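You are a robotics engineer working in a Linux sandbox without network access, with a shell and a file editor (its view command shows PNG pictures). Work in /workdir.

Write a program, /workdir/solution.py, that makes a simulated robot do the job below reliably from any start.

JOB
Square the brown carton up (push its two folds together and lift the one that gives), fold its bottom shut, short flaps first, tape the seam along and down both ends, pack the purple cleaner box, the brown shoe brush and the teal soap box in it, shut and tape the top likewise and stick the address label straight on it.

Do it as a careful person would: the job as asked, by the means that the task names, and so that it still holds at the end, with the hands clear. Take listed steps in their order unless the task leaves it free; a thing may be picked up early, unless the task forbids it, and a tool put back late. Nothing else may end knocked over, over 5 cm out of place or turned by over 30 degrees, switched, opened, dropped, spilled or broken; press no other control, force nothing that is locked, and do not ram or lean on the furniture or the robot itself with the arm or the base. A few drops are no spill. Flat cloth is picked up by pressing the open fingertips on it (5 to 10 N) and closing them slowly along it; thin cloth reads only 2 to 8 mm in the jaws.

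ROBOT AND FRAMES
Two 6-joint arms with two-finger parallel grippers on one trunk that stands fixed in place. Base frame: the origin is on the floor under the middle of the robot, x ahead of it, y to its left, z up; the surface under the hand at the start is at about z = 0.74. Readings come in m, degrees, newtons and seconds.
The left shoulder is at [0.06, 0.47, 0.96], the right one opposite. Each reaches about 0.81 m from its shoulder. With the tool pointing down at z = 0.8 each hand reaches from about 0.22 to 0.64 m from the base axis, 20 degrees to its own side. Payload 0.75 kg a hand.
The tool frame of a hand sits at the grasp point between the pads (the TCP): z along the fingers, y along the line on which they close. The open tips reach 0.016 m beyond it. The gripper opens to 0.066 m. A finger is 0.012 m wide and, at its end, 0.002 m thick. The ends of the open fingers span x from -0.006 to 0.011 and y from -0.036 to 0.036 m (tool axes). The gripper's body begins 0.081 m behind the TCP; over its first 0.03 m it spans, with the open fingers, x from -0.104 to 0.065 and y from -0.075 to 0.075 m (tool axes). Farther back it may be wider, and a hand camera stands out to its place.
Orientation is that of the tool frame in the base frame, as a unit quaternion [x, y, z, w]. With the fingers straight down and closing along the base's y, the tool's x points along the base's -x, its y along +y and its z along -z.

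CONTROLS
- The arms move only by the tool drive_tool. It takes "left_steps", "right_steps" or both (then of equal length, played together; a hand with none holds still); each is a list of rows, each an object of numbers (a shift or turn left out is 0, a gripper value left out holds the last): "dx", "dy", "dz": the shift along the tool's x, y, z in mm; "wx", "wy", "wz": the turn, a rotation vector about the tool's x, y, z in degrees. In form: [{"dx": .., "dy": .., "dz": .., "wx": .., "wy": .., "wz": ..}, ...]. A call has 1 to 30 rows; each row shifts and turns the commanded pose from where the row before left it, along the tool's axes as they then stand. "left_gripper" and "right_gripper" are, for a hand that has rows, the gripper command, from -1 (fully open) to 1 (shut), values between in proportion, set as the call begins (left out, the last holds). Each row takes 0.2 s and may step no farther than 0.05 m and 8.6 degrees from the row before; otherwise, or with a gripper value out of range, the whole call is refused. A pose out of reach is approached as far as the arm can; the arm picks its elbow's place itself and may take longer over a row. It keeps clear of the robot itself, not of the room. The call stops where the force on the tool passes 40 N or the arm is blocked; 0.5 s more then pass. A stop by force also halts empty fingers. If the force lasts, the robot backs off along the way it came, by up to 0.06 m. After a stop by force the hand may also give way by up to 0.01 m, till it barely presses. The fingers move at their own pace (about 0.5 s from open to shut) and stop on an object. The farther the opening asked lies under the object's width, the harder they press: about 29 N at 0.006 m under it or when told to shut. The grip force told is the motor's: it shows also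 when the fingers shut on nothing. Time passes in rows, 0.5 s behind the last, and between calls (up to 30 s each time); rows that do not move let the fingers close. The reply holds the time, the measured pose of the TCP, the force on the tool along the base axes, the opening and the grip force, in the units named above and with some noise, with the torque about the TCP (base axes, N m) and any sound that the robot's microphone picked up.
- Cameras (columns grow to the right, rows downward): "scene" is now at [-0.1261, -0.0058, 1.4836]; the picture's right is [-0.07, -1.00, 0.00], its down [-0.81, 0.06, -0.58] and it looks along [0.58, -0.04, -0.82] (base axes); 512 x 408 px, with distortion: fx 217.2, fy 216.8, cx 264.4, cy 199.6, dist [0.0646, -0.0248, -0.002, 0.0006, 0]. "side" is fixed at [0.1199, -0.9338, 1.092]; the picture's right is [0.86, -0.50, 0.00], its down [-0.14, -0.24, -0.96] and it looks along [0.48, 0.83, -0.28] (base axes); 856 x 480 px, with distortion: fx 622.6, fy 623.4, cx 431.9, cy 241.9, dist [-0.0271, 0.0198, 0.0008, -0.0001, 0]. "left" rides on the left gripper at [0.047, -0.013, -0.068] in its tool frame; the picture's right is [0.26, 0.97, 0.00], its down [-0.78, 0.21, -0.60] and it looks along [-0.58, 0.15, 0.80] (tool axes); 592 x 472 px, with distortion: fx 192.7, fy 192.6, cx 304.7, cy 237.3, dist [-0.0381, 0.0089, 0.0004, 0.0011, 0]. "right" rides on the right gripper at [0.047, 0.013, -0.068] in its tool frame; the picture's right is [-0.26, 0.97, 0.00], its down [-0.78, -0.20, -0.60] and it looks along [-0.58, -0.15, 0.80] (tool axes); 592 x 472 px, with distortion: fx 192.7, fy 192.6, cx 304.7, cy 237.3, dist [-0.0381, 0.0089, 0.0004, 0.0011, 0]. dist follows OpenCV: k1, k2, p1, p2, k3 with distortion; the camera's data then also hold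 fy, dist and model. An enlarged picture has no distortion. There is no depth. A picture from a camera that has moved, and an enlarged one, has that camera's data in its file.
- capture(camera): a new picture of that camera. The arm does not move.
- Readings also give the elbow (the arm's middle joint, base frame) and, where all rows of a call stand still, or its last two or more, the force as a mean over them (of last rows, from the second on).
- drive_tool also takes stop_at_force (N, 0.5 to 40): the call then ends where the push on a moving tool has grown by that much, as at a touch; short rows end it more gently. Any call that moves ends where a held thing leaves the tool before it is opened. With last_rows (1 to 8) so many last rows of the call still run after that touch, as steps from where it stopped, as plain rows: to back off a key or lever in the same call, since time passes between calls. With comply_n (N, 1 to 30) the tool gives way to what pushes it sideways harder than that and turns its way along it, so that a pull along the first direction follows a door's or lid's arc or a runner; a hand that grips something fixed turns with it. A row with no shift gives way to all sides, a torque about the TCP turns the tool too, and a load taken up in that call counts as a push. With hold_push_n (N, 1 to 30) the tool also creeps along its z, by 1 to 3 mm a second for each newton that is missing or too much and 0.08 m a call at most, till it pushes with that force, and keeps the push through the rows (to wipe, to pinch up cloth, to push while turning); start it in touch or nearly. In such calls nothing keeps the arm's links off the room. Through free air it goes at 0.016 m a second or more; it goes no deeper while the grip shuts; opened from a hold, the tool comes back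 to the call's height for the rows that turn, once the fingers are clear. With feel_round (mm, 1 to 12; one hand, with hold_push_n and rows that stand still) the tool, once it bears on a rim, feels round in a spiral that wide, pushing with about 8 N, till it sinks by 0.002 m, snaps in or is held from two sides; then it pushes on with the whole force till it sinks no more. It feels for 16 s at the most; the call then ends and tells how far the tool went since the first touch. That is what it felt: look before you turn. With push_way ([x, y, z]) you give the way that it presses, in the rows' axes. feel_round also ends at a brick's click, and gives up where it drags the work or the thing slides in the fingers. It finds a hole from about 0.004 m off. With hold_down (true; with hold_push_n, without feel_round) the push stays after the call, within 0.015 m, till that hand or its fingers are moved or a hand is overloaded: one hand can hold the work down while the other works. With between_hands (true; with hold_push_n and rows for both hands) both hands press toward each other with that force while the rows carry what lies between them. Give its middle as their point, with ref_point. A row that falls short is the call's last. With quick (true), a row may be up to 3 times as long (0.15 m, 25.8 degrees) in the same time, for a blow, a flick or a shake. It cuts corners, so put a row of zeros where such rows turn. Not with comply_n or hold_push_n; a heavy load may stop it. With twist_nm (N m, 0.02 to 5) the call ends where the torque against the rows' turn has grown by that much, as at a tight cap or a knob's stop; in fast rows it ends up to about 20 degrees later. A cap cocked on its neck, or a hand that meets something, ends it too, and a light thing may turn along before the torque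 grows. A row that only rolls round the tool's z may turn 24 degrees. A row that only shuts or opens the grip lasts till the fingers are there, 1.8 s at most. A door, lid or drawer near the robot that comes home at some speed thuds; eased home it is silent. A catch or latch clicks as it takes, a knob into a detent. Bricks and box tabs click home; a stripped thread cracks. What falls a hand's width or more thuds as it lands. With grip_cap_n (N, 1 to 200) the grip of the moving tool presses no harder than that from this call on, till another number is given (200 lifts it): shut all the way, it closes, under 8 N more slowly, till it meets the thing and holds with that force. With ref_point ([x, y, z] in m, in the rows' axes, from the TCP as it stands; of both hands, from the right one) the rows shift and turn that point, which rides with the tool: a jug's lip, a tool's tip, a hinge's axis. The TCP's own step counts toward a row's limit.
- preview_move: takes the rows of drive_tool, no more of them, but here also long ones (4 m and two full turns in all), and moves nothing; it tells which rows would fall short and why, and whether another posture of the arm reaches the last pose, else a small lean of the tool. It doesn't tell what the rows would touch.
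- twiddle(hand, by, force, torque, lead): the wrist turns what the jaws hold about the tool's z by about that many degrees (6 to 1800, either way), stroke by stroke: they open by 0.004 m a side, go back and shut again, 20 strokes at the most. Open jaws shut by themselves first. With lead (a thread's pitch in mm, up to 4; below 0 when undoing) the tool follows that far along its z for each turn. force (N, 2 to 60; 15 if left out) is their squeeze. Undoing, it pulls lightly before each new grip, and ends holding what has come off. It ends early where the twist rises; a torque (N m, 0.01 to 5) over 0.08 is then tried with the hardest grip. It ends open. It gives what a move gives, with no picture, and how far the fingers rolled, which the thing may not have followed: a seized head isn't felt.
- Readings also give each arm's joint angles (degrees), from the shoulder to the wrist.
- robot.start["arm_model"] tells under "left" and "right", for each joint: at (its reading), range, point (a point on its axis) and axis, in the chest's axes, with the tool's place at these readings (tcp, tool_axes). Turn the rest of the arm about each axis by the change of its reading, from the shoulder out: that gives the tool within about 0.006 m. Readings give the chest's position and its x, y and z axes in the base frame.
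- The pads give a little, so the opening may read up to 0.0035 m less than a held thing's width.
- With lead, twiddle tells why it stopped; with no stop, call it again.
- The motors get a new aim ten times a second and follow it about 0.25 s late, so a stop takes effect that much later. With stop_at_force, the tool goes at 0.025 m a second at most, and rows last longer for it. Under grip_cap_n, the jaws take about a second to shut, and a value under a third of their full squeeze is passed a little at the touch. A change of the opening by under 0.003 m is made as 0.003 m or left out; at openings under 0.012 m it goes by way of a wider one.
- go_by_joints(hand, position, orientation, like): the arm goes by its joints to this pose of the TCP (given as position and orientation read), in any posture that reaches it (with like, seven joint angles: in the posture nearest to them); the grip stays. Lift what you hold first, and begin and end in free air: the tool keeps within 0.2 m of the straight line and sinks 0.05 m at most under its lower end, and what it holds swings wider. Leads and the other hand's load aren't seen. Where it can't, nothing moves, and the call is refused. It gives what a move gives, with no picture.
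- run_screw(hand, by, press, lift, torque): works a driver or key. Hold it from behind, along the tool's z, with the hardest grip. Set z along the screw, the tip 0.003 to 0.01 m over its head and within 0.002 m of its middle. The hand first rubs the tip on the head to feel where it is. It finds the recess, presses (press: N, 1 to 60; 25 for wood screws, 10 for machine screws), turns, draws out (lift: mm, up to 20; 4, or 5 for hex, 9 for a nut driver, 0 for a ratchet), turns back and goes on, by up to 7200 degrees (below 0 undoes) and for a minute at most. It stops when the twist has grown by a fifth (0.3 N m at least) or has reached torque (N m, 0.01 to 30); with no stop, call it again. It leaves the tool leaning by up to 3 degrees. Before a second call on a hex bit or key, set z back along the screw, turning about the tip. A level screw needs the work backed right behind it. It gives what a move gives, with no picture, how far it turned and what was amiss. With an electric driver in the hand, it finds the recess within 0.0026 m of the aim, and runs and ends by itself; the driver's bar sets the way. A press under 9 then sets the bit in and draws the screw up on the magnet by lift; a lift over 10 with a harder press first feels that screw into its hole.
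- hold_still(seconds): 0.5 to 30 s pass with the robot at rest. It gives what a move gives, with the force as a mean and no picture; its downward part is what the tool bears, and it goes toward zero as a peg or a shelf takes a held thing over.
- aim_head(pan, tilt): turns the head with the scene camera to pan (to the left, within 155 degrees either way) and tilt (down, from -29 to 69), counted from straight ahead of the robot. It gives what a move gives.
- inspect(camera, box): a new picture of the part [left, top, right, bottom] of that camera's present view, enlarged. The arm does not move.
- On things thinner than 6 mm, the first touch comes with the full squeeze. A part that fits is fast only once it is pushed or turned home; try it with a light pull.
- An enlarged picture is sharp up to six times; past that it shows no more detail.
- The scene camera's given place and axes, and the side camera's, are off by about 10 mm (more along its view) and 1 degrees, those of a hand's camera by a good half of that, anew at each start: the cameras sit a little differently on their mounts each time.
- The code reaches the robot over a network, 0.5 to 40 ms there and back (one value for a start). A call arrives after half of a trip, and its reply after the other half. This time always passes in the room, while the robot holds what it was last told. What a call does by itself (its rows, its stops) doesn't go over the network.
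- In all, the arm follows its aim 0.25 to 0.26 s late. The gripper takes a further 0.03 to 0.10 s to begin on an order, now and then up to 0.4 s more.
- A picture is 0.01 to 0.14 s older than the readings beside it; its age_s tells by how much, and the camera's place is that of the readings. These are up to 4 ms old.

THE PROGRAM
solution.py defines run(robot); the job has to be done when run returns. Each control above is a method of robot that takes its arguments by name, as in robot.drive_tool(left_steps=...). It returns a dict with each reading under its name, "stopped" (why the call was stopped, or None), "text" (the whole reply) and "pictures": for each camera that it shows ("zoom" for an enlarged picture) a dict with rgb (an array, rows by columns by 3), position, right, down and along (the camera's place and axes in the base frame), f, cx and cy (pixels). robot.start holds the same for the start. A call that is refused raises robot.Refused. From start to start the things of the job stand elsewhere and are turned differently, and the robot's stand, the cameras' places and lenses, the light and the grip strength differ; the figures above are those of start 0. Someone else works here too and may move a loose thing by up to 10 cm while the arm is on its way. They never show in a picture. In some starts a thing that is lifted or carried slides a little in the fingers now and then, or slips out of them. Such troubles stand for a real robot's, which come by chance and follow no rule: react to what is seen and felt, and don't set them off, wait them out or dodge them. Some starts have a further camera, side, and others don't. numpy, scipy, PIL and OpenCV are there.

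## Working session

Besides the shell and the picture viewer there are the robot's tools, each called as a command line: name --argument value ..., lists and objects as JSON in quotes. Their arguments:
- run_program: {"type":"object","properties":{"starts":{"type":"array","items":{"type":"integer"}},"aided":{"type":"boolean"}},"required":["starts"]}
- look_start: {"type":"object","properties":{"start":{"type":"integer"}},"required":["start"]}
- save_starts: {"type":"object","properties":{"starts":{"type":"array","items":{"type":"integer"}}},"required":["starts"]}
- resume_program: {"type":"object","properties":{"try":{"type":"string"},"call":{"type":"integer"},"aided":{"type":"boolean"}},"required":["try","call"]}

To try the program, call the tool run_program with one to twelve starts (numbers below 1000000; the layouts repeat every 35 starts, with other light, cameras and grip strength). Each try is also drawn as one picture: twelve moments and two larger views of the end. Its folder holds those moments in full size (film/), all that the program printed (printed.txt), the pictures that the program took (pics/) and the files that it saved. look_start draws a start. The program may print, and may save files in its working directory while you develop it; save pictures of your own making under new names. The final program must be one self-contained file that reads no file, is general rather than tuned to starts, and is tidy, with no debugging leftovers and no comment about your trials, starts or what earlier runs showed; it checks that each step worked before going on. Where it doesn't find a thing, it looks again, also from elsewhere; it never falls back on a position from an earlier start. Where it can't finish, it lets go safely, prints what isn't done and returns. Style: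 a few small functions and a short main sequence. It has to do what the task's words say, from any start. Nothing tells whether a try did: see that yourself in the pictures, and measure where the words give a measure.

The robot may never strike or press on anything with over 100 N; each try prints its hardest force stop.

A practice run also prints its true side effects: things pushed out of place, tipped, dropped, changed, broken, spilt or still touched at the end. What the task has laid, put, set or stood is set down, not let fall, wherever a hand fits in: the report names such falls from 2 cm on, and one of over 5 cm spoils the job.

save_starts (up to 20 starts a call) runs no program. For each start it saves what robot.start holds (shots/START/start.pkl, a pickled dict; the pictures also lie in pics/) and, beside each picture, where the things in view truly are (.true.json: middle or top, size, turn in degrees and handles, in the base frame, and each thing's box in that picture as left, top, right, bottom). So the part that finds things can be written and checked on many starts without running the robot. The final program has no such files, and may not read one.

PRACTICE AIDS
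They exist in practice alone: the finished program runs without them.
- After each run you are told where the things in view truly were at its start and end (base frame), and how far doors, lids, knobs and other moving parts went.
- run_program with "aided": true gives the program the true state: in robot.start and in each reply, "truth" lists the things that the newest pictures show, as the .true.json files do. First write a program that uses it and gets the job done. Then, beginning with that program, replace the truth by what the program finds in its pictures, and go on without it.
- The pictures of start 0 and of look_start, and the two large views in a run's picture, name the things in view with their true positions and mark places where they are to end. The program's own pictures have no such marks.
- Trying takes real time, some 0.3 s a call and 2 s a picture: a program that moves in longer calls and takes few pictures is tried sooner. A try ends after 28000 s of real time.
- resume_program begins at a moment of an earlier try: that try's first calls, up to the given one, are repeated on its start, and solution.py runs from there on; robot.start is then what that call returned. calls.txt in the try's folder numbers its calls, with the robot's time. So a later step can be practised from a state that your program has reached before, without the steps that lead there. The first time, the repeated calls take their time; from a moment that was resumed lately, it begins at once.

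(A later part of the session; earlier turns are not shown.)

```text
truly, parts that move: brown carton back bottom flap turns from 90 (shut) to 0 (open) degrees: 0 at the start, -1.1 to 91 on the way, 90 at the end; brown carton front bottom flap turns from 90 (shut) to 0 (open) degrees: 0 at the start, -0.9 to 90.9 on the way, 90 at the end; brown carton left bottom flap turns from 90 (shut) to 0 (open) degrees: 0 at the start, -9.3 to 158.3 on the way, 89.7 at the end; brown carton right bottom flap turns from 90 (shut) to 0 (open) degrees: -0 at the start, -10.5 to 158 on the way, 89.7 at the end; brown carton back wall turns from 90 (shut) to 0 (open) degrees: 178 at the start, 45 to 178 on the way, 90.4 at the end; brown carton left wall turns from 90 (shut) to 0 (open) degrees: 2 at the start, 2 to 135 on the way, 89.6 at the end; brown carton back top flap turns from 90 (shut) to 0 (open) degrees: 0 at the start, -87.2 to 90.3 on the way, 90.2 at the end; brown carton front top flap turns from 90 (shut) to 0 (open) degrees: 0 at the start, -90.9 to 90.3 on the way, 89.9 at the end
seal_bottom: tape is missing on the near end

start 2113: the program ran to its end; ended at 910 s after 642 calls; force stops 0; side effects: none; picture: runs/103_start2113/film.png
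truly, at the start (base frame, m): brown carton middle [0.43, -0.141, 0.742], turned -74.0 degrees; purple cleaner box middle [0.335, 0.04, 0.761], turned -155.0 degrees; brown carton inside top [0.392, -0.151, 0.818], turned -74.0 degrees; brown shoe brush middle [0.345, 0.166, 0.756], turned 56.0 degrees; teal soap box middle [0.446, 0.072, 0.754], turned -89.0 degrees; address label middle [0.555, 0.068, 0.815], turned -73.0 degrees; brown carton back bottom flap middle [0.39, -0.308, 0.751], turned to 0.0 degrees (shut 90.0, open 0.0); brown carton back wall middle [0.47, -0.285, 0.751], turned to 178.0 degrees (shut 90.0, open 0.0); brown carton front bottom flap middle [0.349, -0.163, 0.742], turned to 0.0 degrees (shut 90.0, open 0.0); brown carton right bottom flap middle [0.403, -0.34, 0.744], turned to -0.0 degrees (shut 90.0, open 0.0); brown carton left bottom flap middle [0.343, -0.128, 0.748], turned to 0.0 degrees (shut 90.0, open 0.0); brown carton left wall middle [0.42, -0.107, 0.748], turned to 2.0 degrees (shut 90.0, open 0.0); brown carton back top flap middle [0.551, -0.262, 0.751], turned to 0.0 degrees (shut 90.0, open 0.0); brown carton front top flap middle [0.511, -0.118, 0.742], turned to 0.0 degrees (shut 90.0, open 0.0); brown carton right top flap middle [0.557, -0.297, 0.744], turned to -0.0 degrees (shut 90.0, open 0.0); brown carton left top flap middle [0.497, -0.085, 0.748], turned to 0.0 degrees (shut 90.0, open 0.0)
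truly, at the end (base frame, m): brown carton middle [0.424, -0.158, 0.787], turned 167.0 degrees; purple cleaner box middle [0.425, -0.124, 0.768], turned 166.0 degrees; brown carton inside top [0.442, -0.083, 0.748], turned 167.0 degrees; brown shoe brush middle [0.399, -0.052, 0.764], turned 168.0 degrees; teal soap box middle [0.507, -0.082, 0.761], turned -14.0 degrees; address label middle [0.434, -0.12, 0.835], turned -102.0 degrees; folded teal t-shirt middle [0.428, 0.413, 0.771], turned -89.0 degrees; red tape gun middle [0.445, -0.471, 0.769], turned 5.0 degrees; brown carton front top flap middle [0.433, -0.12, 0.833], turned to 89.6 degrees (shut 90.0, open 0.0); folded teal t-shirt middle [0.431, 0.417, 0.75], turned -91.0 degrees; brown carton right top flap middle [0.371, -0.067, 0.829], turned to 89.7 degrees (shut 90.0, open 0.0); brown carton right wall middle [0.334, -0.058, 0.787], turned to 90.8 degrees (shut 90.0, open 0.0); brown carton left top flap middle [0.515, -0.099, 0.829], turned to 89.7 degrees (shut 90.0, open 0.0); brown carton front bottom flap middle [0.433, -0.12, 0.742], turned to 90.0 degrees (shut 90.0, open 0.0); brown carton back top flap middle [0.452, -0.046, 0.833], turned to 90.1 degrees (shut 90.0, open 0.0); brown carton right bottom flap middle [0.371, -0.067, 0.745], turned to 89.7 degrees (shut 90.0, open 0.0)
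truly, parts that move: brown carton back bottom flap turns from 90 (shut) to 0 (open) degrees: 0 at the start, -1.5 to 90.9 on the way, 90 at the end; brown carton back wall turns from 90 (shut) to 0 (open) degrees: 178 at the start, 45 to 178 on the way, 89.2 at the end; brown carton front bottom flap turns from 90 (shut) to 0 (open) degrees: 0 at the start, -1.4 to 90.7 on the way, 90 at the end; brown carton right bottom flap turns from 90 (shut) to 0 (open) degrees: -0 at the start, -10 to 158.1 on the way, 89.7 at the end; brown carton left bottom flap turns from 90 (shut) to 0 (open) degrees: 0 at the start, -8.2 to 158.6 on the way, 89.7 at the end; brown carton left wall turns from 90 (shut) to 0 (open) degrees: 2 at the start, 2 to 135 on the way, 90.8 at the end; brown carton back top flap turns from 90 (shut) to 0 (open) degrees: 0 at the start, -86.7 to 90.3 on the way, 90.1 at the end; brown carton front top flap turns from 90 (shut) to 0 (open) degrees: 0 at the start, -92.8 to 90.3 on the way, 89.6 at the end

start 2100: the program ran to its end; ended at 1204 s after 912 calls; force stops 1, the hardest at 46 N; side effects: none; picture: runs/103_start2100/film.png
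truly, at the start (base frame, m): purple cleaner box middle [0.281, -0.059, 0.761], turned -85.0 degrees; brown carton inside top [0.478, -0.213, 0.818], turned -77.0 degrees; brown shoe brush middle [0.365, 0.099, 0.756], turned -15.0 degrees; teal soap box middle [0.4, -0.028, 0.754], turned -51.0 degrees; address label middle [0.6, 0.016, 0.815], turned -89.0 degrees; brown carton left bottom flap middle [0.431, -0.188, 0.748], turned to 0.0 degrees (shut 90.0, open 0.0); brown carton front bottom flap middle [0.435, -0.223, 0.742], turned to 0.0 degrees (shut 90.0, open 0.0); brown carton back bottom flap middle [0.469, -0.369, 0.751], turned to 0.0 degrees (shut 90.0, open 0.0); brown carton left wall middle [0.509, -0.17, 0.748], turned to 2.0 degrees (shut 90.0, open 0.0); brown carton right bottom flap middle [0.481, -0.403, 0.744], turned to -0.0 degrees (shut 90.0, open 0.0); brown carton back wall middle [0.551, -0.35, 0.751], turned to 178.0 degrees (shut 90.0, open 0.0); brown carton right wall middle [0.559, -0.385, 0.744], turned to 2.0 degrees (shut 90.0, open 0.0); brown carton left top flap middle [0.587, -0.152, 0.748], turned to 0.0 degrees (shut 90.0, open 0.0); brown carton front top flap middle [0.598, -0.185, 0.742], turned to 0.0 degrees (shut 90.0, open 0.0); brown carton back top flap middle [0.632, -0.331, 0.751], turned to 0.0 degrees (shut 90.0, open 0.0); brown carton right top flap middle [0.636, -0.366, 0.744], turned to -0.0 degrees (shut 90.0, open 0.0)
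truly, at the end (base frame, m): brown carton middle [0.396, -0.158, 0.787], turned 163.0 degrees; purple cleaner box middle [0.402, -0.133, 0.768], turned -19.0 degrees; brown carton inside top [0.419, -0.085, 0.748], turned 163.0 degrees; brown shoe brush middle [0.377, -0.057, 0.764], turned -18.0 degrees; teal soap box middle [0.474, -0.089, 0.761], turned -16.0 degrees; address label middle [0.406, -0.12, 0.835], turned -105.0 degrees; folded teal t-shirt middle [0.428, 0.363, 0.771], turned -89.0 degrees; brown carton front top flap middle [0.407, -0.122, 0.833], turned to 89.6 degrees (shut 90.0, open 0.0); folded teal t-shirt middle [0.431, 0.367, 0.75], turned -91.0 degrees; brown carton right top flap middle [0.347, -0.062, 0.829], turned to 89.7 degrees (shut 90.0, open 0.0); brown carton left top flap middle [0.487, -0.107, 0.829], turned to 89.7 degrees (shut 90.0, open 0.0); brown carton right wall middle [0.31, -0.051, 0.788], turned to 88.7 degrees (shut 90.0, open 0.0); brown carton front bottom flap middle [0.407, -0.121, 0.742], turned to 89.9 degrees (shut 90.0, open 0.0); brown carton back top flap middle [0.427, -0.047, 0.833], turned to 89.7 degrees (shut 90.0, open 0.0); red tape gun middle [0.469, -0.571, 0.769], turned 10.0 degrees; brown carton right bottom flap middle [0.347, -0.062, 0.746], turned to 89.7 degrees (shut 90.0, open 0.0)
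truly, parts that move: brown carton left bottom flap turns from 90 (shut) to 0 (open) degrees: 0 at the start, -8.1 to 158.9 on the way, 89.7 at the end; brown carton front bottom flap turns from 90 (shut) to 0 (open) degrees: 0 at the start, -1.4 to 90.6 on the way, 89.9 at the end; brown carton back bottom flap turns from 90 (shut) to 0 (open) degrees: 0 at the start, -1.5 to 90.9 on the way, 89.9 at the end; brown carton left wall turns from 90 (shut) to 0 (open) degrees: 2 at the start, 2 to 135 on the way, 88.7 at the end; brown carton right bottom flap turns from 90 (shut) to 0 (open) degrees: -0 at the start, -10.5 to 158.5 on the way, 89.7 at the end; brown carton back wall turns from 90 (shut) to 0 (open) degrees: 178 at the start, 45 to 178 on the way, 91.3 at the end; brown carton right wall turns from 90 (shut) to 0 (open) degrees: 2 at the start, 2 to 135 on the way, 88.7 at the end; brown carton left top flap turns from 90 (shut) to 0 (open) degrees: 0 at the start, 0 to 120.6 on the way, 89.7 at the end
park: stopped in row 7 (left hand): the held thing left the tool; the commanded pose is no
seal_bottom: tape is missing on the near end
seal_top: stopped in row 1 (right hand): the force on the tool passed its limit at 46 N (t

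start 2118: the program ran to its end; ended at 851 s after 600 calls; force stops 0; side effects: none; picture: runs/103_start2118/film.png
truly, at the start (base frame, m): brown carton middle [0.396, -0.125, 0.742], turned -82.0 degrees; purple cleaner box middle [0.293, 0.104, 0.761], turned -81.0 degrees; brown carton inside top [0.357, -0.131, 0.818], turned -82.0 degrees; brown shoe brush middle [0.371, 0.085, 0.756], turned -92.0 degrees; teal soap box middle [0.457, 0.179, 0.754], turned 92.0 degrees; address label middle [0.544, 0.152, 0.815], turned -91.0 degrees; label feeder middle [0.582, 0.152, 0.777], turned -91.0 degrees; brown carton left bottom flap middle [0.312, -0.102, 0.748], turned to 0.0 degrees (shut 90.0, open 0.0); brown carton front bottom flap middle [0.313, -0.137, 0.742], turned to 0.0 degrees (shut 90.0, open 0.0); brown carton left wall middle [0.391, -0.091, 0.748], turned to 2.0 degrees (shut 90.0, open 0.0); brown carton back bottom flap middle [0.334, -0.285, 0.751], turned to 0.0 degrees (shut 90.0, open 0.0); brown carton left top flap middle [0.47, -0.079, 0.748], turned to 0.0 degrees (shut 90.0, open 0.0); brown carton back wall middle [0.417, -0.274, 0.751], turned to 178.0 degrees (shut 90.0, open 0.0); brown carton right bottom flap middle [0.343, -0.32, 0.744], turned to -0.0 degrees (shut 90.0, open 0.0); brown carton front top flap middle [0.479, -0.114, 0.742], turned to 0.0 degrees (shut 90.0, open 0.0); brown carton right wall middle [0.422, -0.309, 0.744], turned to 2.0 degrees (shut 90.0, open 0.0)
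truly, at the end (base frame, m): brown carton middle [0.291, -0.113, 0.787], turned 166.0 degrees; purple cleaner box middle [0.297, -0.078, 0.768], turned -13.0 degrees; brown carton inside top [0.31, -0.038, 0.748], turned 166.0 degrees; brown shoe brush middle [0.272, -0.013, 0.764], turned -15.0 degrees; teal soap box middle [0.368, -0.033, 0.761], turned 169.0 degrees; address label middle [0.544, 0.152, 0.815], turned -91.0 degrees; red tape gun middle [0.426, -0.452, 0.769], turned 14.0 degrees; brown carton front top flap middle [0.3, -0.076, 0.833], turned to 89.8 degrees (shut 90.0, open 0.0); brown carton back top flap middle [0.317, 0.0, 0.833], turned to 89.8 degrees (shut 90.0, open 0.0); brown carton back wall middle [0.326, 0.037, 0.787], turned to 90.9 degrees (shut 90.0, open 0.0); folded teal t-shirt middle [0.428, 0.463, 0.771], turned -89.0 degrees; brown carton right top flap middle [0.237, -0.02, 0.829], turned to 89.7 degrees (shut 90.0, open 0.0); folded teal t-shirt middle [0.431, 0.467, 0.75], turned -91.0 degrees; brown carton left top flap middle [0.38, -0.057, 0.829], turned to 89.7 degrees (shut 90.0, open 0.0); brown carton right wall middle [0.2, -0.011, 0.787], turned to 89.1 degrees (shut 90.0, open 0.0); yellow knob middle [0.313, -0.632, 0.75], turned 90.0 degrees
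truly, parts that move: brown carton left bottom flap turns from 90 (shut) to 0 (open) degrees: 0 at the start, -0.4 to 158.6 on the way, 89.7 at the end; brown carton front bottom flap turns from 90 (shut) to 0 (open) degrees: 0 at the start, 0 to 90.5 on the way, 90 at the end; brown carton left wall turns from 90 (shut) to 0 (open) degrees: 2 at the start, 2 to 135 on the way, 89.1 at the end; brown carton back bottom flap turns from 90 (shut) to 0 (open) degrees: 0 at the start, -1.6 to 90.5 on the way, 90 at the end; brown carton left top flap turns from 90 (shut) to 0 (open) degrees: 0 at the start, 0 to 113.6 on the way, 89.7 at the end; brown carton back wall turns from 90 (shut) to 0 (open) degrees: 178 at the start, 45 to 178 on the way, 90.9 at the end; brown carton right bottom flap turns from 90 (shut) to 0 (open) degrees: -0 at the start, -8.2 to 158.6 on the way, 89.7 at the end; brown carton front top flap turns from 90 (shut) to 0 (open) degrees: 0 at the start, -84.9 to 90.3 on the way, 89.8 at the end
seal_top: JOLT
seal_top: the left arm does not reach
seal_top: the left arm does not reach
seal_top: the left arm does not reach
Not done: shut and tape the top; take the label; stick it on; press it down

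start 2120: the program ran to its end; ended at 954 s after 677 calls; force stops 0; side effects: none; picture: runs/103_start2120/film.png
truly, at the start (base frame, m): brown carton middle [0.501, -0.179, 0.742], turned -96.0 degrees; purple cleaner box middle [0.33, -0.074, 0.761], turned 64.0 degrees; brown carton inside top [0.462, -0.174, 0.818], turned -96.0 degrees; brown shoe brush middle [0.341, 0.095, 0.756], turned -93.0 degrees; teal soap box middle [0.453, 0.012, 0.754], turned 104.0 degrees; address label middle [0.554, 0.046, 0.815], turned -73.0 degrees; brown carton back bottom flap middle [0.402, -0.318, 0.751], turned to 0.0 degrees (shut 90.0, open 0.0); brown carton front bottom flap middle [0.418, -0.169, 0.742], turned to 0.0 degrees (shut 90.0, open 0.0); brown carton left bottom flap middle [0.426, -0.135, 0.748], turned to 0.0 degrees (shut 90.0, open 0.0); brown carton right bottom flap middle [0.402, -0.354, 0.744], turned to -0.0 degrees (shut 90.0, open 0.0); brown carton back wall middle [0.485, -0.327, 0.751], turned to 178.0 degrees (shut 90.0, open 0.0); label feeder middle [0.59, 0.057, 0.777], turned -73.0 degrees; brown carton left wall middle [0.505, -0.144, 0.748], turned to 2.0 degrees (shut 90.0, open 0.0); brown carton back top flap middle [0.568, -0.337, 0.751], turned to 0.0 degrees (shut 90.0, open 0.0); brown carton front top flap middle [0.585, -0.188, 0.742], turned to 0.0 degrees (shut 90.0, open 0.0); brown carton left top flap middle [0.585, -0.152, 0.748], turned to 0.0 degrees (shut 90.0, open 0.0)
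truly, at the end (base frame, m): brown carton middle [0.411, -0.152, 0.787], turned 163.0 degrees; purple cleaner box middle [0.42, -0.122, 0.768], turned 164.0 degrees; brown carton inside top [0.434, -0.079, 0.748], turned 163.0 degrees; brown shoe brush middle [0.395, -0.049, 0.764], turned -18.0 degrees; teal soap box middle [0.496, -0.08, 0.761], turned 162.0 degrees; address label middle [0.422, -0.113, 0.835], turned -105.0 degrees; folded teal t-shirt middle [0.428, 0.414, 0.771], turned -89.0 degrees; brown carton front top flap middle [0.422, -0.116, 0.833], turned to 89.7 degrees (shut 90.0, open 0.0); folded teal t-shirt middle [0.431, 0.418, 0.75], turned -91.0 degrees; brown carton right top flap middle [0.362, -0.056, 0.829], turned to 89.9 degrees (shut 90.0, open 0.0); red tape gun middle [0.463, -0.54, 0.769], turned 10.0 degrees; brown carton left top flap middle [0.502, -0.101, 0.829], turned to 89.9 degrees (shut 90.0, open 0.0); brown carton right wall middle [0.326, -0.045, 0.787], turned to 88.9 degrees (shut 90.0, open 0.0); brown carton front bottom flap middle [0.422, -0.116, 0.742], turned to 90.0 degrees (shut 90.0, open 0.0); brown carton back top flap middle [0.442, -0.041, 0.833], turned to 90.2 degrees (shut 90.0, open 0.0); brown carton back wall middle [0.454, -0.005, 0.787], turned to 91.1 degrees (shut 90.0, open 0.0)
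truly, parts that move: brown carton back bottom flap turns from 90 (shut) to 0 (open) degrees: 0 at the start, -0.5 to 90.9 on the way, 90 at the end; brown carton front bottom flap turns from 90 (shut) to 0 (open) degrees: 0 at the start, -1.1 to 90.5 on the way, 90 at the end; brown carton left bottom flap turns from 90 (shut) to 0 (open) degrees: 0 at the start, -7.8 to 158.9 on the way, 89.7 at the end; brown carton right bottom flap turns from 90 (shut) to 0 (open) degrees: -0 at the start, -8.3 to 158.8 on the way, 89.7 at the end; brown carton back wall turns from 90 (shut) to 0 (open) degrees: 178 at the start, 45 to 178 on the way, 91.1 at the end; brown carton left wall turns from 90 (shut) to 0 (open) degrees: 2 at the start, 2 to 135 on the way, 88.9 at the end; brown carton back top flap turns from 90 (shut) to 0 (open) degrees: 0 at the start, -87.7 to 90.3 on the way, 90.2 at the end; brown carton front top flap turns from 90 (shut) to 0 (open) degrees: 0 at the start, -89.1 to 90.3 on the way, 89.7 at the end
stand_up: a pose is out of reach

start 2121: the program ran to its end; ended at 1145 s after 816 calls; force stops 0; side effects: none; picture: runs/103_start2121/film.png
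truly, at the start (base frame, m): brown carton middle [0.416, -0.056, 0.742], turned -104.0 degrees; purple cleaner box middle [0.285, 0.131, 0.761], turned 86.0 degrees; brown carton inside top [0.377, -0.046, 0.818], turned -104.0 degrees; brown shoe brush middle [0.441, 0.234, 0.756], turned 113.0 degrees; teal soap box middle [0.432, 0.114, 0.754], turned -93.0 degrees; address label middle [0.546, 0.143, 0.815], turned -108.0 degrees; brown carton back bottom flap middle [0.298, -0.181, 0.751], turned to 0.0 degrees (shut 90.0, open 0.0); brown carton front bottom flap middle [0.334, -0.035, 0.742], turned to 0.0 degrees (shut 90.0, open 0.0); brown carton left bottom flap middle [0.346, -0.002, 0.748], turned to 0.0 degrees (shut 90.0, open 0.0); brown carton back wall middle [0.379, -0.201, 0.751], turned to 178.0 degrees (shut 90.0, open 0.0); brown carton left wall middle [0.424, -0.022, 0.748], turned to 2.0 degrees (shut 90.0, open 0.0); label feeder middle [0.582, 0.132, 0.777], turned -108.0 degrees; folded teal t-shirt middle [0.428, 0.463, 0.771], turned -89.0 degrees; brown carton left top flap middle [0.502, -0.041, 0.748], turned to 0.0 degrees (shut 90.0, open 0.0); brown carton back top flap middle [0.461, -0.221, 0.751], turned to 0.0 degrees (shut 90.0, open 0.0); brown carton front top flap middle [0.497, -0.076, 0.742], turned to 0.0 degrees (shut 90.0, open 0.0)
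truly, at the end (base frame, m): brown carton middle [0.407, -0.158, 0.787], turned 167.0 degrees; purple cleaner box middle [0.416, -0.13, 0.768], turned 166.0 degrees; brown carton inside top [0.424, -0.083, 0.748], turned 167.0 degrees; brown shoe brush middle [0.387, -0.055, 0.764], turned -15.0 degrees; teal soap box middle [0.485, -0.081, 0.761], turned -14.0 degrees; address label middle [0.417, -0.122, 0.835], turned -103.0 degrees; red tape gun middle [0.424, -0.442, 0.769], turned 13.0 degrees; brown carton front top flap middle [0.416, -0.12, 0.833], turned to 89.8 degrees (shut 90.0, open 0.0); folded teal t-shirt middle [0.428, 0.463, 0.771], turned -89.0 degrees; brown carton right top flap middle [0.351, -0.066, 0.829], turned to 89.9 degrees (shut 90.0, open 0.0); folded teal t-shirt middle [0.431, 0.467, 0.75], turned -91.0 degrees; brown carton right wall middle [0.314, -0.058, 0.787], turned to 89.1 degrees (shut 90.0, open 0.0); yellow knob middle [0.313, -0.632, 0.75], turned 90.0 degrees; brown carton left top flap middle [0.495, -0.099, 0.829], turned to 89.9 degrees (shut 90.0, open 0.0); brown carton front bottom flap middle [0.416, -0.12, 0.742], turned to 90.0 degrees (shut 90.0, open 0.0); brown carton back top flap middle [0.431, -0.044, 0.833], turned to 90.2 degrees (shut 90.0, open 0.0)
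truly, parts that move: brown carton back bottom flap turns from 90 (shut) to 0 (open) degrees: 0 at the start, -0.3 to 90.8 on the way, 90 at the end; brown carton front bottom flap turns from 90 (shut) to 0 (open) degrees: 0 at the start, -1.2 to 90.6 on the way, 90 at the end; brown carton left bottom flap turns from 90 (shut) to 0 (open) degrees: 0 at the start, -9.5 to 158.6 on the way, 89.7 at the end; brown carton back wall turns from 90 (shut) to 0 (open) degrees: 178 at the start, 45 to 178 on the way, 90.9 at the end; brown carton left wall turns from 90 (shut) to 0 (open) degrees: 2 at the start, 2 to 135 on the way, 89.1 at the end; brown carton left top flap turns from 90 (shut) to 0 (open) degrees: 0 at the start, 0 to 115.5 on the way, 89.9 at the end; brown carton back top flap turns from 90 (shut) to 0 (open) degrees: 0 at the start, -86.7 to 90.3 on the way, 90.2 at the end; brown carton front top flap turns from 90 (shut) to 0 (open) degrees: 0 at the start, -91 to 90.3 on the way, 89.8 at the end
seal_bottom: tape is missing on the near end

start 2123: the program ran to its end; ended at 1116 s after 803 calls; force stops 0; side effects: none; picture: runs/103_start2123/film.png
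truly, at the start (base frame, m): brown carton middle [0.441, -0.161, 0.742], turned -123.0 degrees; purple cleaner box middle [0.291, 0.064, 0.761], turned 94.0 degrees; brown carton inside top [0.408, -0.139, 0.818], turned -123.0 degrees; brown shoe brush middle [0.358, 0.087, 0.756], turned -84.0 degrees; teal soap box middle [0.446, 0.093, 0.754], turned -95.0 degrees; address label middle [0.547, 0.098, 0.815], turned -111.0 degrees; brown carton back bottom flap middle [0.29, -0.241, 0.751], turned to 0.0 degrees (shut 90.0, open 0.0); brown carton back wall middle [0.36, -0.287, 0.751], turned to 178.0 degrees (shut 90.0, open 0.0); brown carton front bottom flap middle [0.371, -0.115, 0.742], turned to 0.0 degrees (shut 90.0, open 0.0); brown carton left bottom flap middle [0.393, -0.088, 0.748], turned to 0.0 degrees (shut 90.0, open 0.0); brown carton left wall middle [0.46, -0.131, 0.748], turned to 2.0 degrees (shut 90.0, open 0.0); brown carton right bottom flap middle [0.274, -0.273, 0.744], turned to -0.0 degrees (shut 90.0, open 0.0); brown carton back top flap middle [0.431, -0.332, 0.751], turned to 0.0 degrees (shut 90.0, open 0.0); brown carton front top flap middle [0.512, -0.206, 0.742], turned to 0.0 degrees (shut 90.0, open 0.0); brown carton left top flap middle [0.527, -0.174, 0.748], turned to 0.0 degrees (shut 90.0, open 0.0); label feeder middle [0.583, 0.084, 0.777], turned -111.0 degrees
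truly, at the end (base frame, m): brown carton middle [0.42, -0.133, 0.787], turned 170.0 degrees; purple cleaner box middle [0.424, -0.105, 0.768], turned 172.0 degrees; brown carton inside top [0.433, -0.057, 0.748], turned 170.0 degrees; brown shoe brush middle [0.389, -0.031, 0.764], turned -12.0 degrees; teal soap box middle [0.49, -0.049, 0.761], turned -9.0 degrees; address label middle [0.426, -0.094, 0.836], turned -98.0 degrees; folded teal t-shirt middle [0.428, 0.412, 0.771], turned -89.0 degrees; folded teal t-shirt middle [0.431, 0.417, 0.75], turned -91.0 degrees; brown carton front top flap middle [0.426, -0.095, 0.833], turned to 89.7 degrees (shut 90.0, open 0.0); red tape gun middle [0.478, -0.514, 0.769], turned 18.0 degrees; brown carton right top flap middle [0.359, -0.044, 0.829], turned to 89.9 degrees (shut 90.0, open 0.0); brown carton back top flap middle [0.436, -0.019, 0.833], turned to 90.2 degrees (shut 90.0, open 0.0); brown carton back wall middle [0.443, 0.019, 0.787], turned to 91.3 degrees (shut 90.0, open 0.0); brown carton right wall middle [0.321, -0.038, 0.787], turned to 88.7 degrees (shut 90.0, open 0.0); brown carton left top flap middle [0.504, -0.07, 0.829], turned to 89.9 degrees (shut 90.0, open 0.0); brown carton front bottom flap middle [0.426, -0.095, 0.742], turned to 90.0 degrees (shut 90.0, open 0.0)
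truly, parts that move: brown carton back bottom flap turns from 90 (shut) to 0 (open) degrees: 0 at the start, -1.3 to 90.5 on the way, 90 at the end; brown carton back wall turns from 90 (shut) to 0 (open) degrees: 178 at the start, 45 to 178 on the way, 91.3 at the end; brown carton front bottom flap turns from 90 (shut) to 0 (open) degrees: 0 at the start, -1.7 to 90.5 on the way, 90 at the end; brown carton left bottom flap turns from 90 (shut) to 0 (open) degrees: 0 at the start, -5.6 to 158.5 on the way, 89.7 at the end; brown carton left wall turns from 90 (shut) to 0 (open) degrees: 2 at the start, 2 to 135 on the way, 88.7 at the end; brown carton right bottom flap turns from 90 (shut) to 0 (open) degrees: -0 at the start, -10.2 to 158.7 on the way, 89.7 at the end; brown carton back top flap turns from 90 (shut) to 0 (open) degrees: 0 at the start, -88 to 90.3 on the way, 90.2 at the end; brown carton front top flap turns from 90 (shut) to 0 (open) degrees: 0 at the start, -85.9 to 90.3 on the way, 89.7 at the end
seal_bottom: tape is missing on the near end

start 2125: the program ran to its end; ended at 1012 s after 675 calls; force stops 0; side effects: none; picture: runs/103_start2125/film.png
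truly, at the start (base frame, m): brown carton middle [0.438, -0.145, 0.742], turned -90.0 degrees; purple cleaner box middle [0.336, 0.174, 0.761], turned 64.0 degrees; brown carton inside top [0.398, -0.145, 0.818], turned -90.0 degrees; brown shoe brush middle [0.381, 0.035, 0.756], turned -77.0 degrees; teal soap box middle [0.457, 0.182, 0.754], turned -155.0 degrees; address label middle [0.536, 0.08, 0.815], turned -90.0 degrees; brown carton left bottom flap middle [0.358, -0.11, 0.748], turned to 0.0 degrees (shut 90.0, open 0.0); brown carton front bottom flap middle [0.354, -0.145, 0.742], turned to 0.0 degrees (shut 90.0, open 0.0); brown carton back bottom flap middle [0.354, -0.295, 0.751], turned to 0.0 degrees (shut 90.0, open 0.0); brown carton left wall middle [0.438, -0.11, 0.748], turned to 2.0 degrees (shut 90.0, open 0.0); brown carton back wall middle [0.438, -0.295, 0.751], turned to 178.0 degrees (shut 90.0, open 0.0); label feeder middle [0.574, 0.08, 0.777], turned -90.0 degrees; brown carton right bottom flap middle [0.358, -0.33, 0.744], turned to -0.0 degrees (shut 90.0, open 0.0); brown carton left top flap middle [0.518, -0.11, 0.748], turned to 0.0 degrees (shut 90.0, open 0.0); brown carton front top flap middle [0.522, -0.145, 0.742], turned to 0.0 degrees (shut 90.0, open 0.0); folded teal t-shirt middle [0.428, 0.413, 0.771], turned -89.0 degrees
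truly, at the end (base frame, m): brown carton middle [0.431, -0.133, 0.787], turned 170.0 degrees; purple cleaner box middle [0.441, -0.107, 0.768], turned 171.0 degrees; brown carton inside top [0.444, -0.057, 0.748], turned 170.0 degrees; brown shoe brush middle [0.402, -0.036, 0.764], turned -10.0 degrees; teal soap box middle [0.499, -0.051, 0.761], turned 172.0 degrees; address label middle [0.438, -0.093, 0.836], turned -97.0 degrees; folded teal t-shirt middle [0.428, 0.413, 0.771], turned -89.0 degrees; folded teal t-shirt middle [0.431, 0.417, 0.75], turned -91.0 degrees; brown carton front top flap middle [0.437, -0.095, 0.833], turned to 89.8 degrees (shut 90.0, open 0.0); red tape gun middle [0.441, -0.528, 0.769], turned 12.0 degrees; brown carton right top flap middle [0.37, -0.044, 0.829], turned to 89.7 degrees (shut 90.0, open 0.0); brown carton back top flap middle [0.447, -0.019, 0.833], turned to 89.4 degrees (shut 90.0, open 0.0); brown carton back wall middle [0.454, 0.019, 0.787], turned to 91.1 degrees (shut 90.0, open 0.0); brown carton right wall middle [0.332, -0.039, 0.787], turned to 88.9 degrees (shut 90.0, open 0.0); brown carton left top flap middle [0.515, -0.07, 0.829], turned to 89.7 degrees (shut 90.0, open 0.0); brown carton front bottom flap middle [0.437, -0.095, 0.742], turned to 90.0 degrees (shut 90.0, open 0.0)
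truly, parts that move: brown carton left bottom flap turns from 90 (shut) to 0 (open) degrees: 0 at the start, -8.1 to 158.5 on the way, 89.7 at the end; brown carton front bottom flap turns from 90 (shut) to 0 (open) degrees: 0 at the start, -1.5 to 90.5 on the way, 90 at the end; brown carton back bottom flap turns from 90 (shut) to 0 (open) degrees: 0 at the start, -1.5 to 90.5 on the way, 90 at the end; brown carton left wall turns from 90 (shut) to 0 (open) degrees: 2 at the start, 2 to 135 on the way, 88.9 at the end; brown carton back wall turns from 90 (shut) to 0 (open) degrees: 178 at the start, 45 to 178 on the way, 91.1 at the end; brown carton right bottom flap turns from 90 (shut) to 0 (open) degrees: -0 at the start, -8.5 to 158.9 on the way, 89.7 at the end; brown carton left top flap turns from 90 (shut) to 0 (open) degrees: 0 at the start, 0 to 119 on the way, 89.7 at the end; brown carton front top flap turns from 90 (shut) to 0 (open) degrees: 0 at the start, -88.5 to 90.3 on the way, 89.8 at the end
seal_top: JOLT

start 2127: the program ran to its end; ended at 920 s after 678 calls; force stops 0; side effects: none; picture: runs/103_start2127/film.png
truly, at the start (base frame, m): brown carton middle [0.433, -0.01, 0.742], turned -108.0 degrees; purple cleaner box middle [0.31, 0.199, 0.761], turned -75.0 degrees; brown carton inside top [0.396, 0.002, 0.818], turned -108.0 degrees; brown shoe brush middle [0.433, 0.253, 0.756], turned -6.0 degrees; teal soap box middle [0.48, 0.17, 0.754], turned 97.0 degrees; address label middle [0.566, 0.18, 0.815], turned -78.0 degrees; folded teal t-shirt middle [0.428, 0.513, 0.771], turned -89.0 degrees; brown carton back bottom flap middle [0.307, -0.127, 0.751], turned to 0.0 degrees (shut 90.0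, open 0.0); label feeder middle [0.603, 0.188, 0.777], turned -78.0 degrees; folded teal t-shirt middle [0.431, 0.517, 0.75], turned -91.0 degrees; brown carton left bottom flap middle [0.368, 0.048, 0.748], turned to 0.0 degrees (shut 90.0, open 0.0); brown carton front bottom flap middle [0.354, 0.016, 0.742], turned to 0.0 degrees (shut 90.0, open 0.0); brown carton back wall middle [0.387, -0.153, 0.751], turned to 178.0 degrees (shut 90.0, open 0.0); brown carton left wall middle [0.444, 0.023, 0.748], turned to 2.0 degrees (shut 90.0, open 0.0); brown carton back top flap middle [0.467, -0.178, 0.751], turned to 0.0 degrees (shut 90.0, open 0.0); brown carton left top flap middle [0.52, -0.001, 0.748], turned to 0.0 degrees (shut 90.0, open 0.0)
truly, at the end (base frame, m): brown carton middle [0.401, -0.152, 0.787], turned 162.0 degrees; purple cleaner box middle [0.411, -0.119, 0.768], turned -17.0 degrees; brown carton inside top [0.425, -0.079, 0.748], turned 162.0 degrees; brown shoe brush middle [0.39, -0.044, 0.764], turned 162.0 degrees; teal soap box middle [0.485, -0.074, 0.761], turned 163.0 degrees; address label middle [0.412, -0.114, 0.836], turned -107.0 degrees; brown carton front top flap middle [0.413, -0.115, 0.833], turned to 89.6 degrees (shut 90.0, open 0.0); red tape gun middle [0.484, -0.395, 0.769], turned -2.0 degrees; yellow knob middle [0.313, -0.582, 0.75], turned 90.0 degrees; brown carton right top flap middle [0.355, -0.057, 0.829], turned to 89.7 degrees (shut 90.0, open 0.0); folded teal t-shirt middle [0.428, 0.513, 0.771], turned -89.0 degrees; red toe brush middle [0.404, -0.635, 0.786], turned -90.0 degrees; brown carton left top flap middle [0.496, -0.101, 0.829], turned to 89.7 degrees (shut 90.0, open 0.0); folded teal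 t-shirt middle [0.431, 0.517, 0.75], turned -91.0 degrees; brown carton right wall middle [0.319, -0.045, 0.787], turned to 90.5 degrees (shut 90.0, open 0.0); brown carton front bottom flap middle [0.413, -0.115, 0.742], turned to 90.0 degrees (shut 90.0, open 0.0)
truly, parts that move: brown carton back bottom flap turns from 90 (shut) to 0 (open) degrees: 0 at the start, -1.6 to 91.2 on the way, 90 at the end; brown carton left bottom flap turns from 90 (shut) to 0 (open) degrees: 0 at the start, -9.5 to 158.8 on the way, 89.7 at the end; brown carton front bottom flap turns from 90 (shut) to 0 (open) degrees: 0 at the start, -2.4 to 91 on the way, 90 at the end; brown carton back wall turns from 90 (shut) to 0 (open) degrees: 178 at the start, 45 to 178 on the way, 89.5 at the end; brown carton left wall turns from 90 (shut) to 0 (open) degrees: 2 at the start, 2 to 135 on the way, 90.5 at the end; brown carton back top flap turns from 90 (shut) to 0 (open) degrees: 0 at the start, -86.5 to 90.3 on the way, 90 at the end; brown carton left top flap turns from 90 (shut) to 0 (open) degrees: 0 at the start, 0 to 113.4 on the way, 89.7 at the end; brown carton front top flap turns from 90 (shut) to 0 (open) degrees: 0 at the start, -88.5 to 90.3 on the way, 89.6 at the end

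start 2126: the program ran to its end; ended at 1112 s after 795 calls; force stops 0; side effects: none; picture: runs/103_start2126/film.png
truly, at the start (base frame, m): brown carton middle [0.507, -0.104, 0.742], turned -96.0 degrees; purple cleaner box middle [0.339, 0.146, 0.761], turned 82.0 degrees; brown carton inside top [0.467, -0.1, 0.818], turned -96.0 degrees; brown shoe brush middle [0.408, 0.107, 0.756], turned 89.0 degrees; teal soap box middle [0.486, 0.123, 0.754], turned -96.0 degrees; address label middle [0.59, 0.159, 0.815], turned -111.0 degrees; label feeder middle [0.625, 0.146, 0.777], turned -111.0 degrees; brown carton front bottom flap middle [0.423, -0.095, 0.742], turned to 0.0 degrees (shut 90.0, open 0.0); brown carton left bottom flap middle [0.431, -0.061, 0.748], turned to 0.0 degrees (shut 90.0, open 0.0); folded teal t-shirt middle [0.478, 0.463, 0.771], turned -89.0 degrees; brown carton back bottom flap middle [0.407, -0.244, 0.751], turned to 0.0 degrees (shut 90.0, open 0.0); folded teal t-shirt middle [0.481, 0.467, 0.75], turned -91.0 degrees; brown carton left wall middle [0.51, -0.069, 0.748], turned to 2.0 degrees (shut 90.0, open 0.0); brown carton back wall middle [0.491, -0.253, 0.751], turned to 178.0 degrees (shut 90.0, open 0.0); brown carton left top flap middle [0.59, -0.078, 0.748], turned to 0.0 degrees (shut 90.0, open 0.0)
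truly, at the end (base frame, m): brown carton middle [0.422, -0.111, 0.787], turned 170.0 degrees; purple cleaner box middle [0.428, -0.081, 0.768], turned 169.0 degrees; brown carton inside top [0.435, -0.036, 0.748], turned 170.0 degrees; brown shoe brush middle [0.396, -0.007, 0.764], turned 171.0 degrees; teal soap box middle [0.499, -0.03, 0.761], turned 171.0 degrees; address label middle [0.429, -0.073, 0.836], turned -100.0 degrees; brown carton right top flap middle [0.361, -0.022, 0.829], turned to 89.8 degrees (shut 90.0, open 0.0); folded teal t-shirt middle [0.478, 0.463, 0.771], turned -89.0 degrees; brown carton back top flap middle [0.439, 0.003, 0.833], turned to 90.2 degrees (shut 90.0, open 0.0); brown carton back wall middle [0.446, 0.04, 0.787], turned to 91.0 degrees (shut 90.0, open 0.0); brown carton front top flap middle [0.428, -0.074, 0.833], turned to 89.6 degrees (shut 90.0, open 0.0); brown carton right wall middle [0.324, -0.016, 0.787], turned to 89.0 degrees (shut 90.0, open 0.0); red tape gun middle [0.51, -0.473, 0.769], turned 22.0 degrees; folded teal t-shirt middle [0.481, 0.467, 0.75], turned -91.0 degrees; yellow knob middle [0.363, -0.632, 0.75], turned 90.0 degrees; brown carton right bottom flap middle [0.361, -0.022, 0.745], turned to 89.7 degrees (shut 90.0, open 0.0)
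truly, parts that move: brown carton front bottom flap turns from 90 (shut) to 0 (open) degrees: 0 at the start, 0 to 90.6 on the way, 90 at the end; brown carton left bottom flap turns from 90 (shut) to 0 (open) degrees: 0 at the start, -7.9 to 158.8 on the way, 89.7 at the end; brown carton back bottom flap turns from 90 (shut) to 0 (open) degrees: 0 at the start, -0.7 to 90.9 on the way, 90 at the end; brown carton left wall turns from 90 (shut) to 0 (open) degrees: 2 at the start, 2 to 135 on the way, 89 at the end; brown carton back wall turns from 90 (shut) to 0 (open) degrees: 178 at the start, 45 to 178 on the way, 91 at the end; brown carton left top flap turns from 90 (shut) to 0 (open) degrees: 0 at the start, 0 to 120.6 on the way, 89.8 at the end; brown carton right bottom flap turns from 90 (shut) to 0 (open) degrees: -0 at the start, -12 to 158.7 on the way, 89.7 at the end; brown carton back top flap turns from 90 (shut) to 0 (open) degrees: 0 at the start, -88.1 to 90.3 on the way, 90.2 at the end
seal_bottom: tape is missing on the far end
```

```bash
cd /workdir; f(){ sed 's/  */ /g' | cut -c1-120; }; for d in runs/103_start*; do echo -n "${d: -4} "; grep -E 'bare \S+ (far|near)|^== (6|13)' $d/log.txt | awk '/^==/{printf " %s:",$2;next}{printf "%s%s ",substr($3,1,1),$4}'; grep '^D near' $d/log.txt | head -1 | awk '{printf " %s %s",$4,$6}'; echo; done; for s in 2108 2121 2123 2100; do echo - $s; sed -n '/== 6/,/tape is missing/p' runs/103_start$s/log.txt | grep -E '^D near' | f; done; echo; sed -n '/== 13/,$p' runs/103_start2118/log.txt | grep -E 'find|^D|!!' | f | cut -c1-80| head -16; grep -B3 '^!! seal_top' runs/103_start2100/log.txt | f;  grep -B2 '^!! stand' runs/103_start2120/log.txt | f
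```

```text
2100  6:f### n##. f### n##.  13:f### n###  sag40 e5
2108  6:f### n##. f### n###  13:f### n###  sag35 e-0
2113  6:f### n###  13:f### n###  sag17 e4
2116  6:f### n###  13:f### n###  sag23 e1
2118  6:f### n###  13: sag43 e0
2120  6:f### n###  13:f### n###  sag40 e5
2121  6:f### n##. f### n###  13:f### n###  sag39 e2
2123  6:f### n##. f### n##.  13:f### n###  sag35 e-0
2125  6:f### n###  13:f### n###  sag38 e6
2126  6:f##. n### f### n###  13:f### n###  sag37 e8
2127  6:f### n###  13:f### n###  sag34 e1
2129  6:f### n###  13:f### n###  sag35 e1
- 2108
D near h-31 sag35 a0 e-0 w22 d9 R > R
D near h-44 sag33 a0 e-0 w22 d17 > 
D near h-51 sag33 a-5 e-0 w22 d21 > 
D near h-47 sag31 a5 e-0 w22 d21 > 
D near h-16 sag30 a0 e-0 w23 d21 > 
D near h-23 sag29 a-5 e-0 w23 d21 > 
D near h-19 sag28 a5 e-0 w23 d21 > 
- 2121
D near h-31 sag39 a0 e2 w22 d13 R > R
D near h-44 sag38 a0 e2 w22 d21 > 
D near h-51 sag37 a-5 e2 w23 d21 > 
D near h-47 sag37 a5 e2 w23 d21 > 
D near h-16 sag32 a0 e2 w23 d13 R > R
- 2123
D near h-31 sag35 a0 e-0 w22 d9 R > R
D near h-44 sag35 a0 e-0 w22 d17 > 
D near h-51 sag33 a-5 e-0 w22 d21 > 
D near h-47 sag32 a5 e-0 w23 d21 > 
D near h-16 sag27 a0 e-0 w23 d21 > 
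- 2100
D near h-31 sag40 a0 e5 w19 d9 R > R
D near h-44 sag40 a0 e5 w19 d17 > 
D near h-51 sag35 a-5 e5 w19 d21 > 
D near h-47 sag35 a5 e5 w19 d21 > 
D near h-16 sag32 a0 e5 w19 d13 R > R

 find pic92 shut_top:2 carton (0.344 -0.053 -13) near68 far68 left-42 right-43 0
 find pic93 shut_top:7 carton (0.347 -0.051 -10) near68 far68 left-43 right-42 0
 find pic94 hold_shut:11 carton (0.341 -0.048 -12) right54 0.2s
 find pic95 take_gun:3 tape gun (0.421 -0.442 11) 0.1s
 find pic96 take_gun:3 tape gun (0.422 -0.442 11) 0.1s
 find pic97 seal:10 carton (0.341 -0.048 -12) right54 0.2s
 find pic102 tack_down:3 carton (0.343 -0.048 -12) 0.2s
D far h-31 sag47 a0 e2 w22 d55 > 
 find pic105 far_end:3 carton (0.307 -0.041 -12) 0.2s
D far h-38 sag49 a-5 e2 w22 d38 R > R
D far h-44 sag49 a0 e2 w22 d38 R > R
D far h-16 sag49 a0 e2 w22 d28 R > R
 find pic109 far_end:5 carton (0.303 -0.039 -14) 0.2s
!! seal_top: JOLT
 find pic116 put_right:4 carton (0.302 -0.038 -13) 0.2s
 find pic117 squeeze:8 carton (0.302 -0.038 -13) 0.2s
 858 1120.3 lay_gun_down:7 d1 R[-12 5 -12] w18 F15 
 859 1124.4 lay_gun_down:9 d18 R[-7 6 -8] w18 F20 
 860 1125.2 lay_gun_down:11 d3 R[-8 17 -6] w48 F5 stopped in row 1 (right hand): at 46 N
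!! seal_top: stopped in row 1 (right hand): the force on the tool passed its limit at 46 N (t
 140 204.7 stand_up:20 d6 L[0 0 3] w8 F16 R[ 1 -2 1] w6 F12 
 141 206.7 stand_up:21 d3 L[2 3 3] w40 F7 R[-2 6 1] w40 F7 out of reach, approached as far as the arm can: row 1 (row 1:
!! stand_up: a pose is out of reach
```

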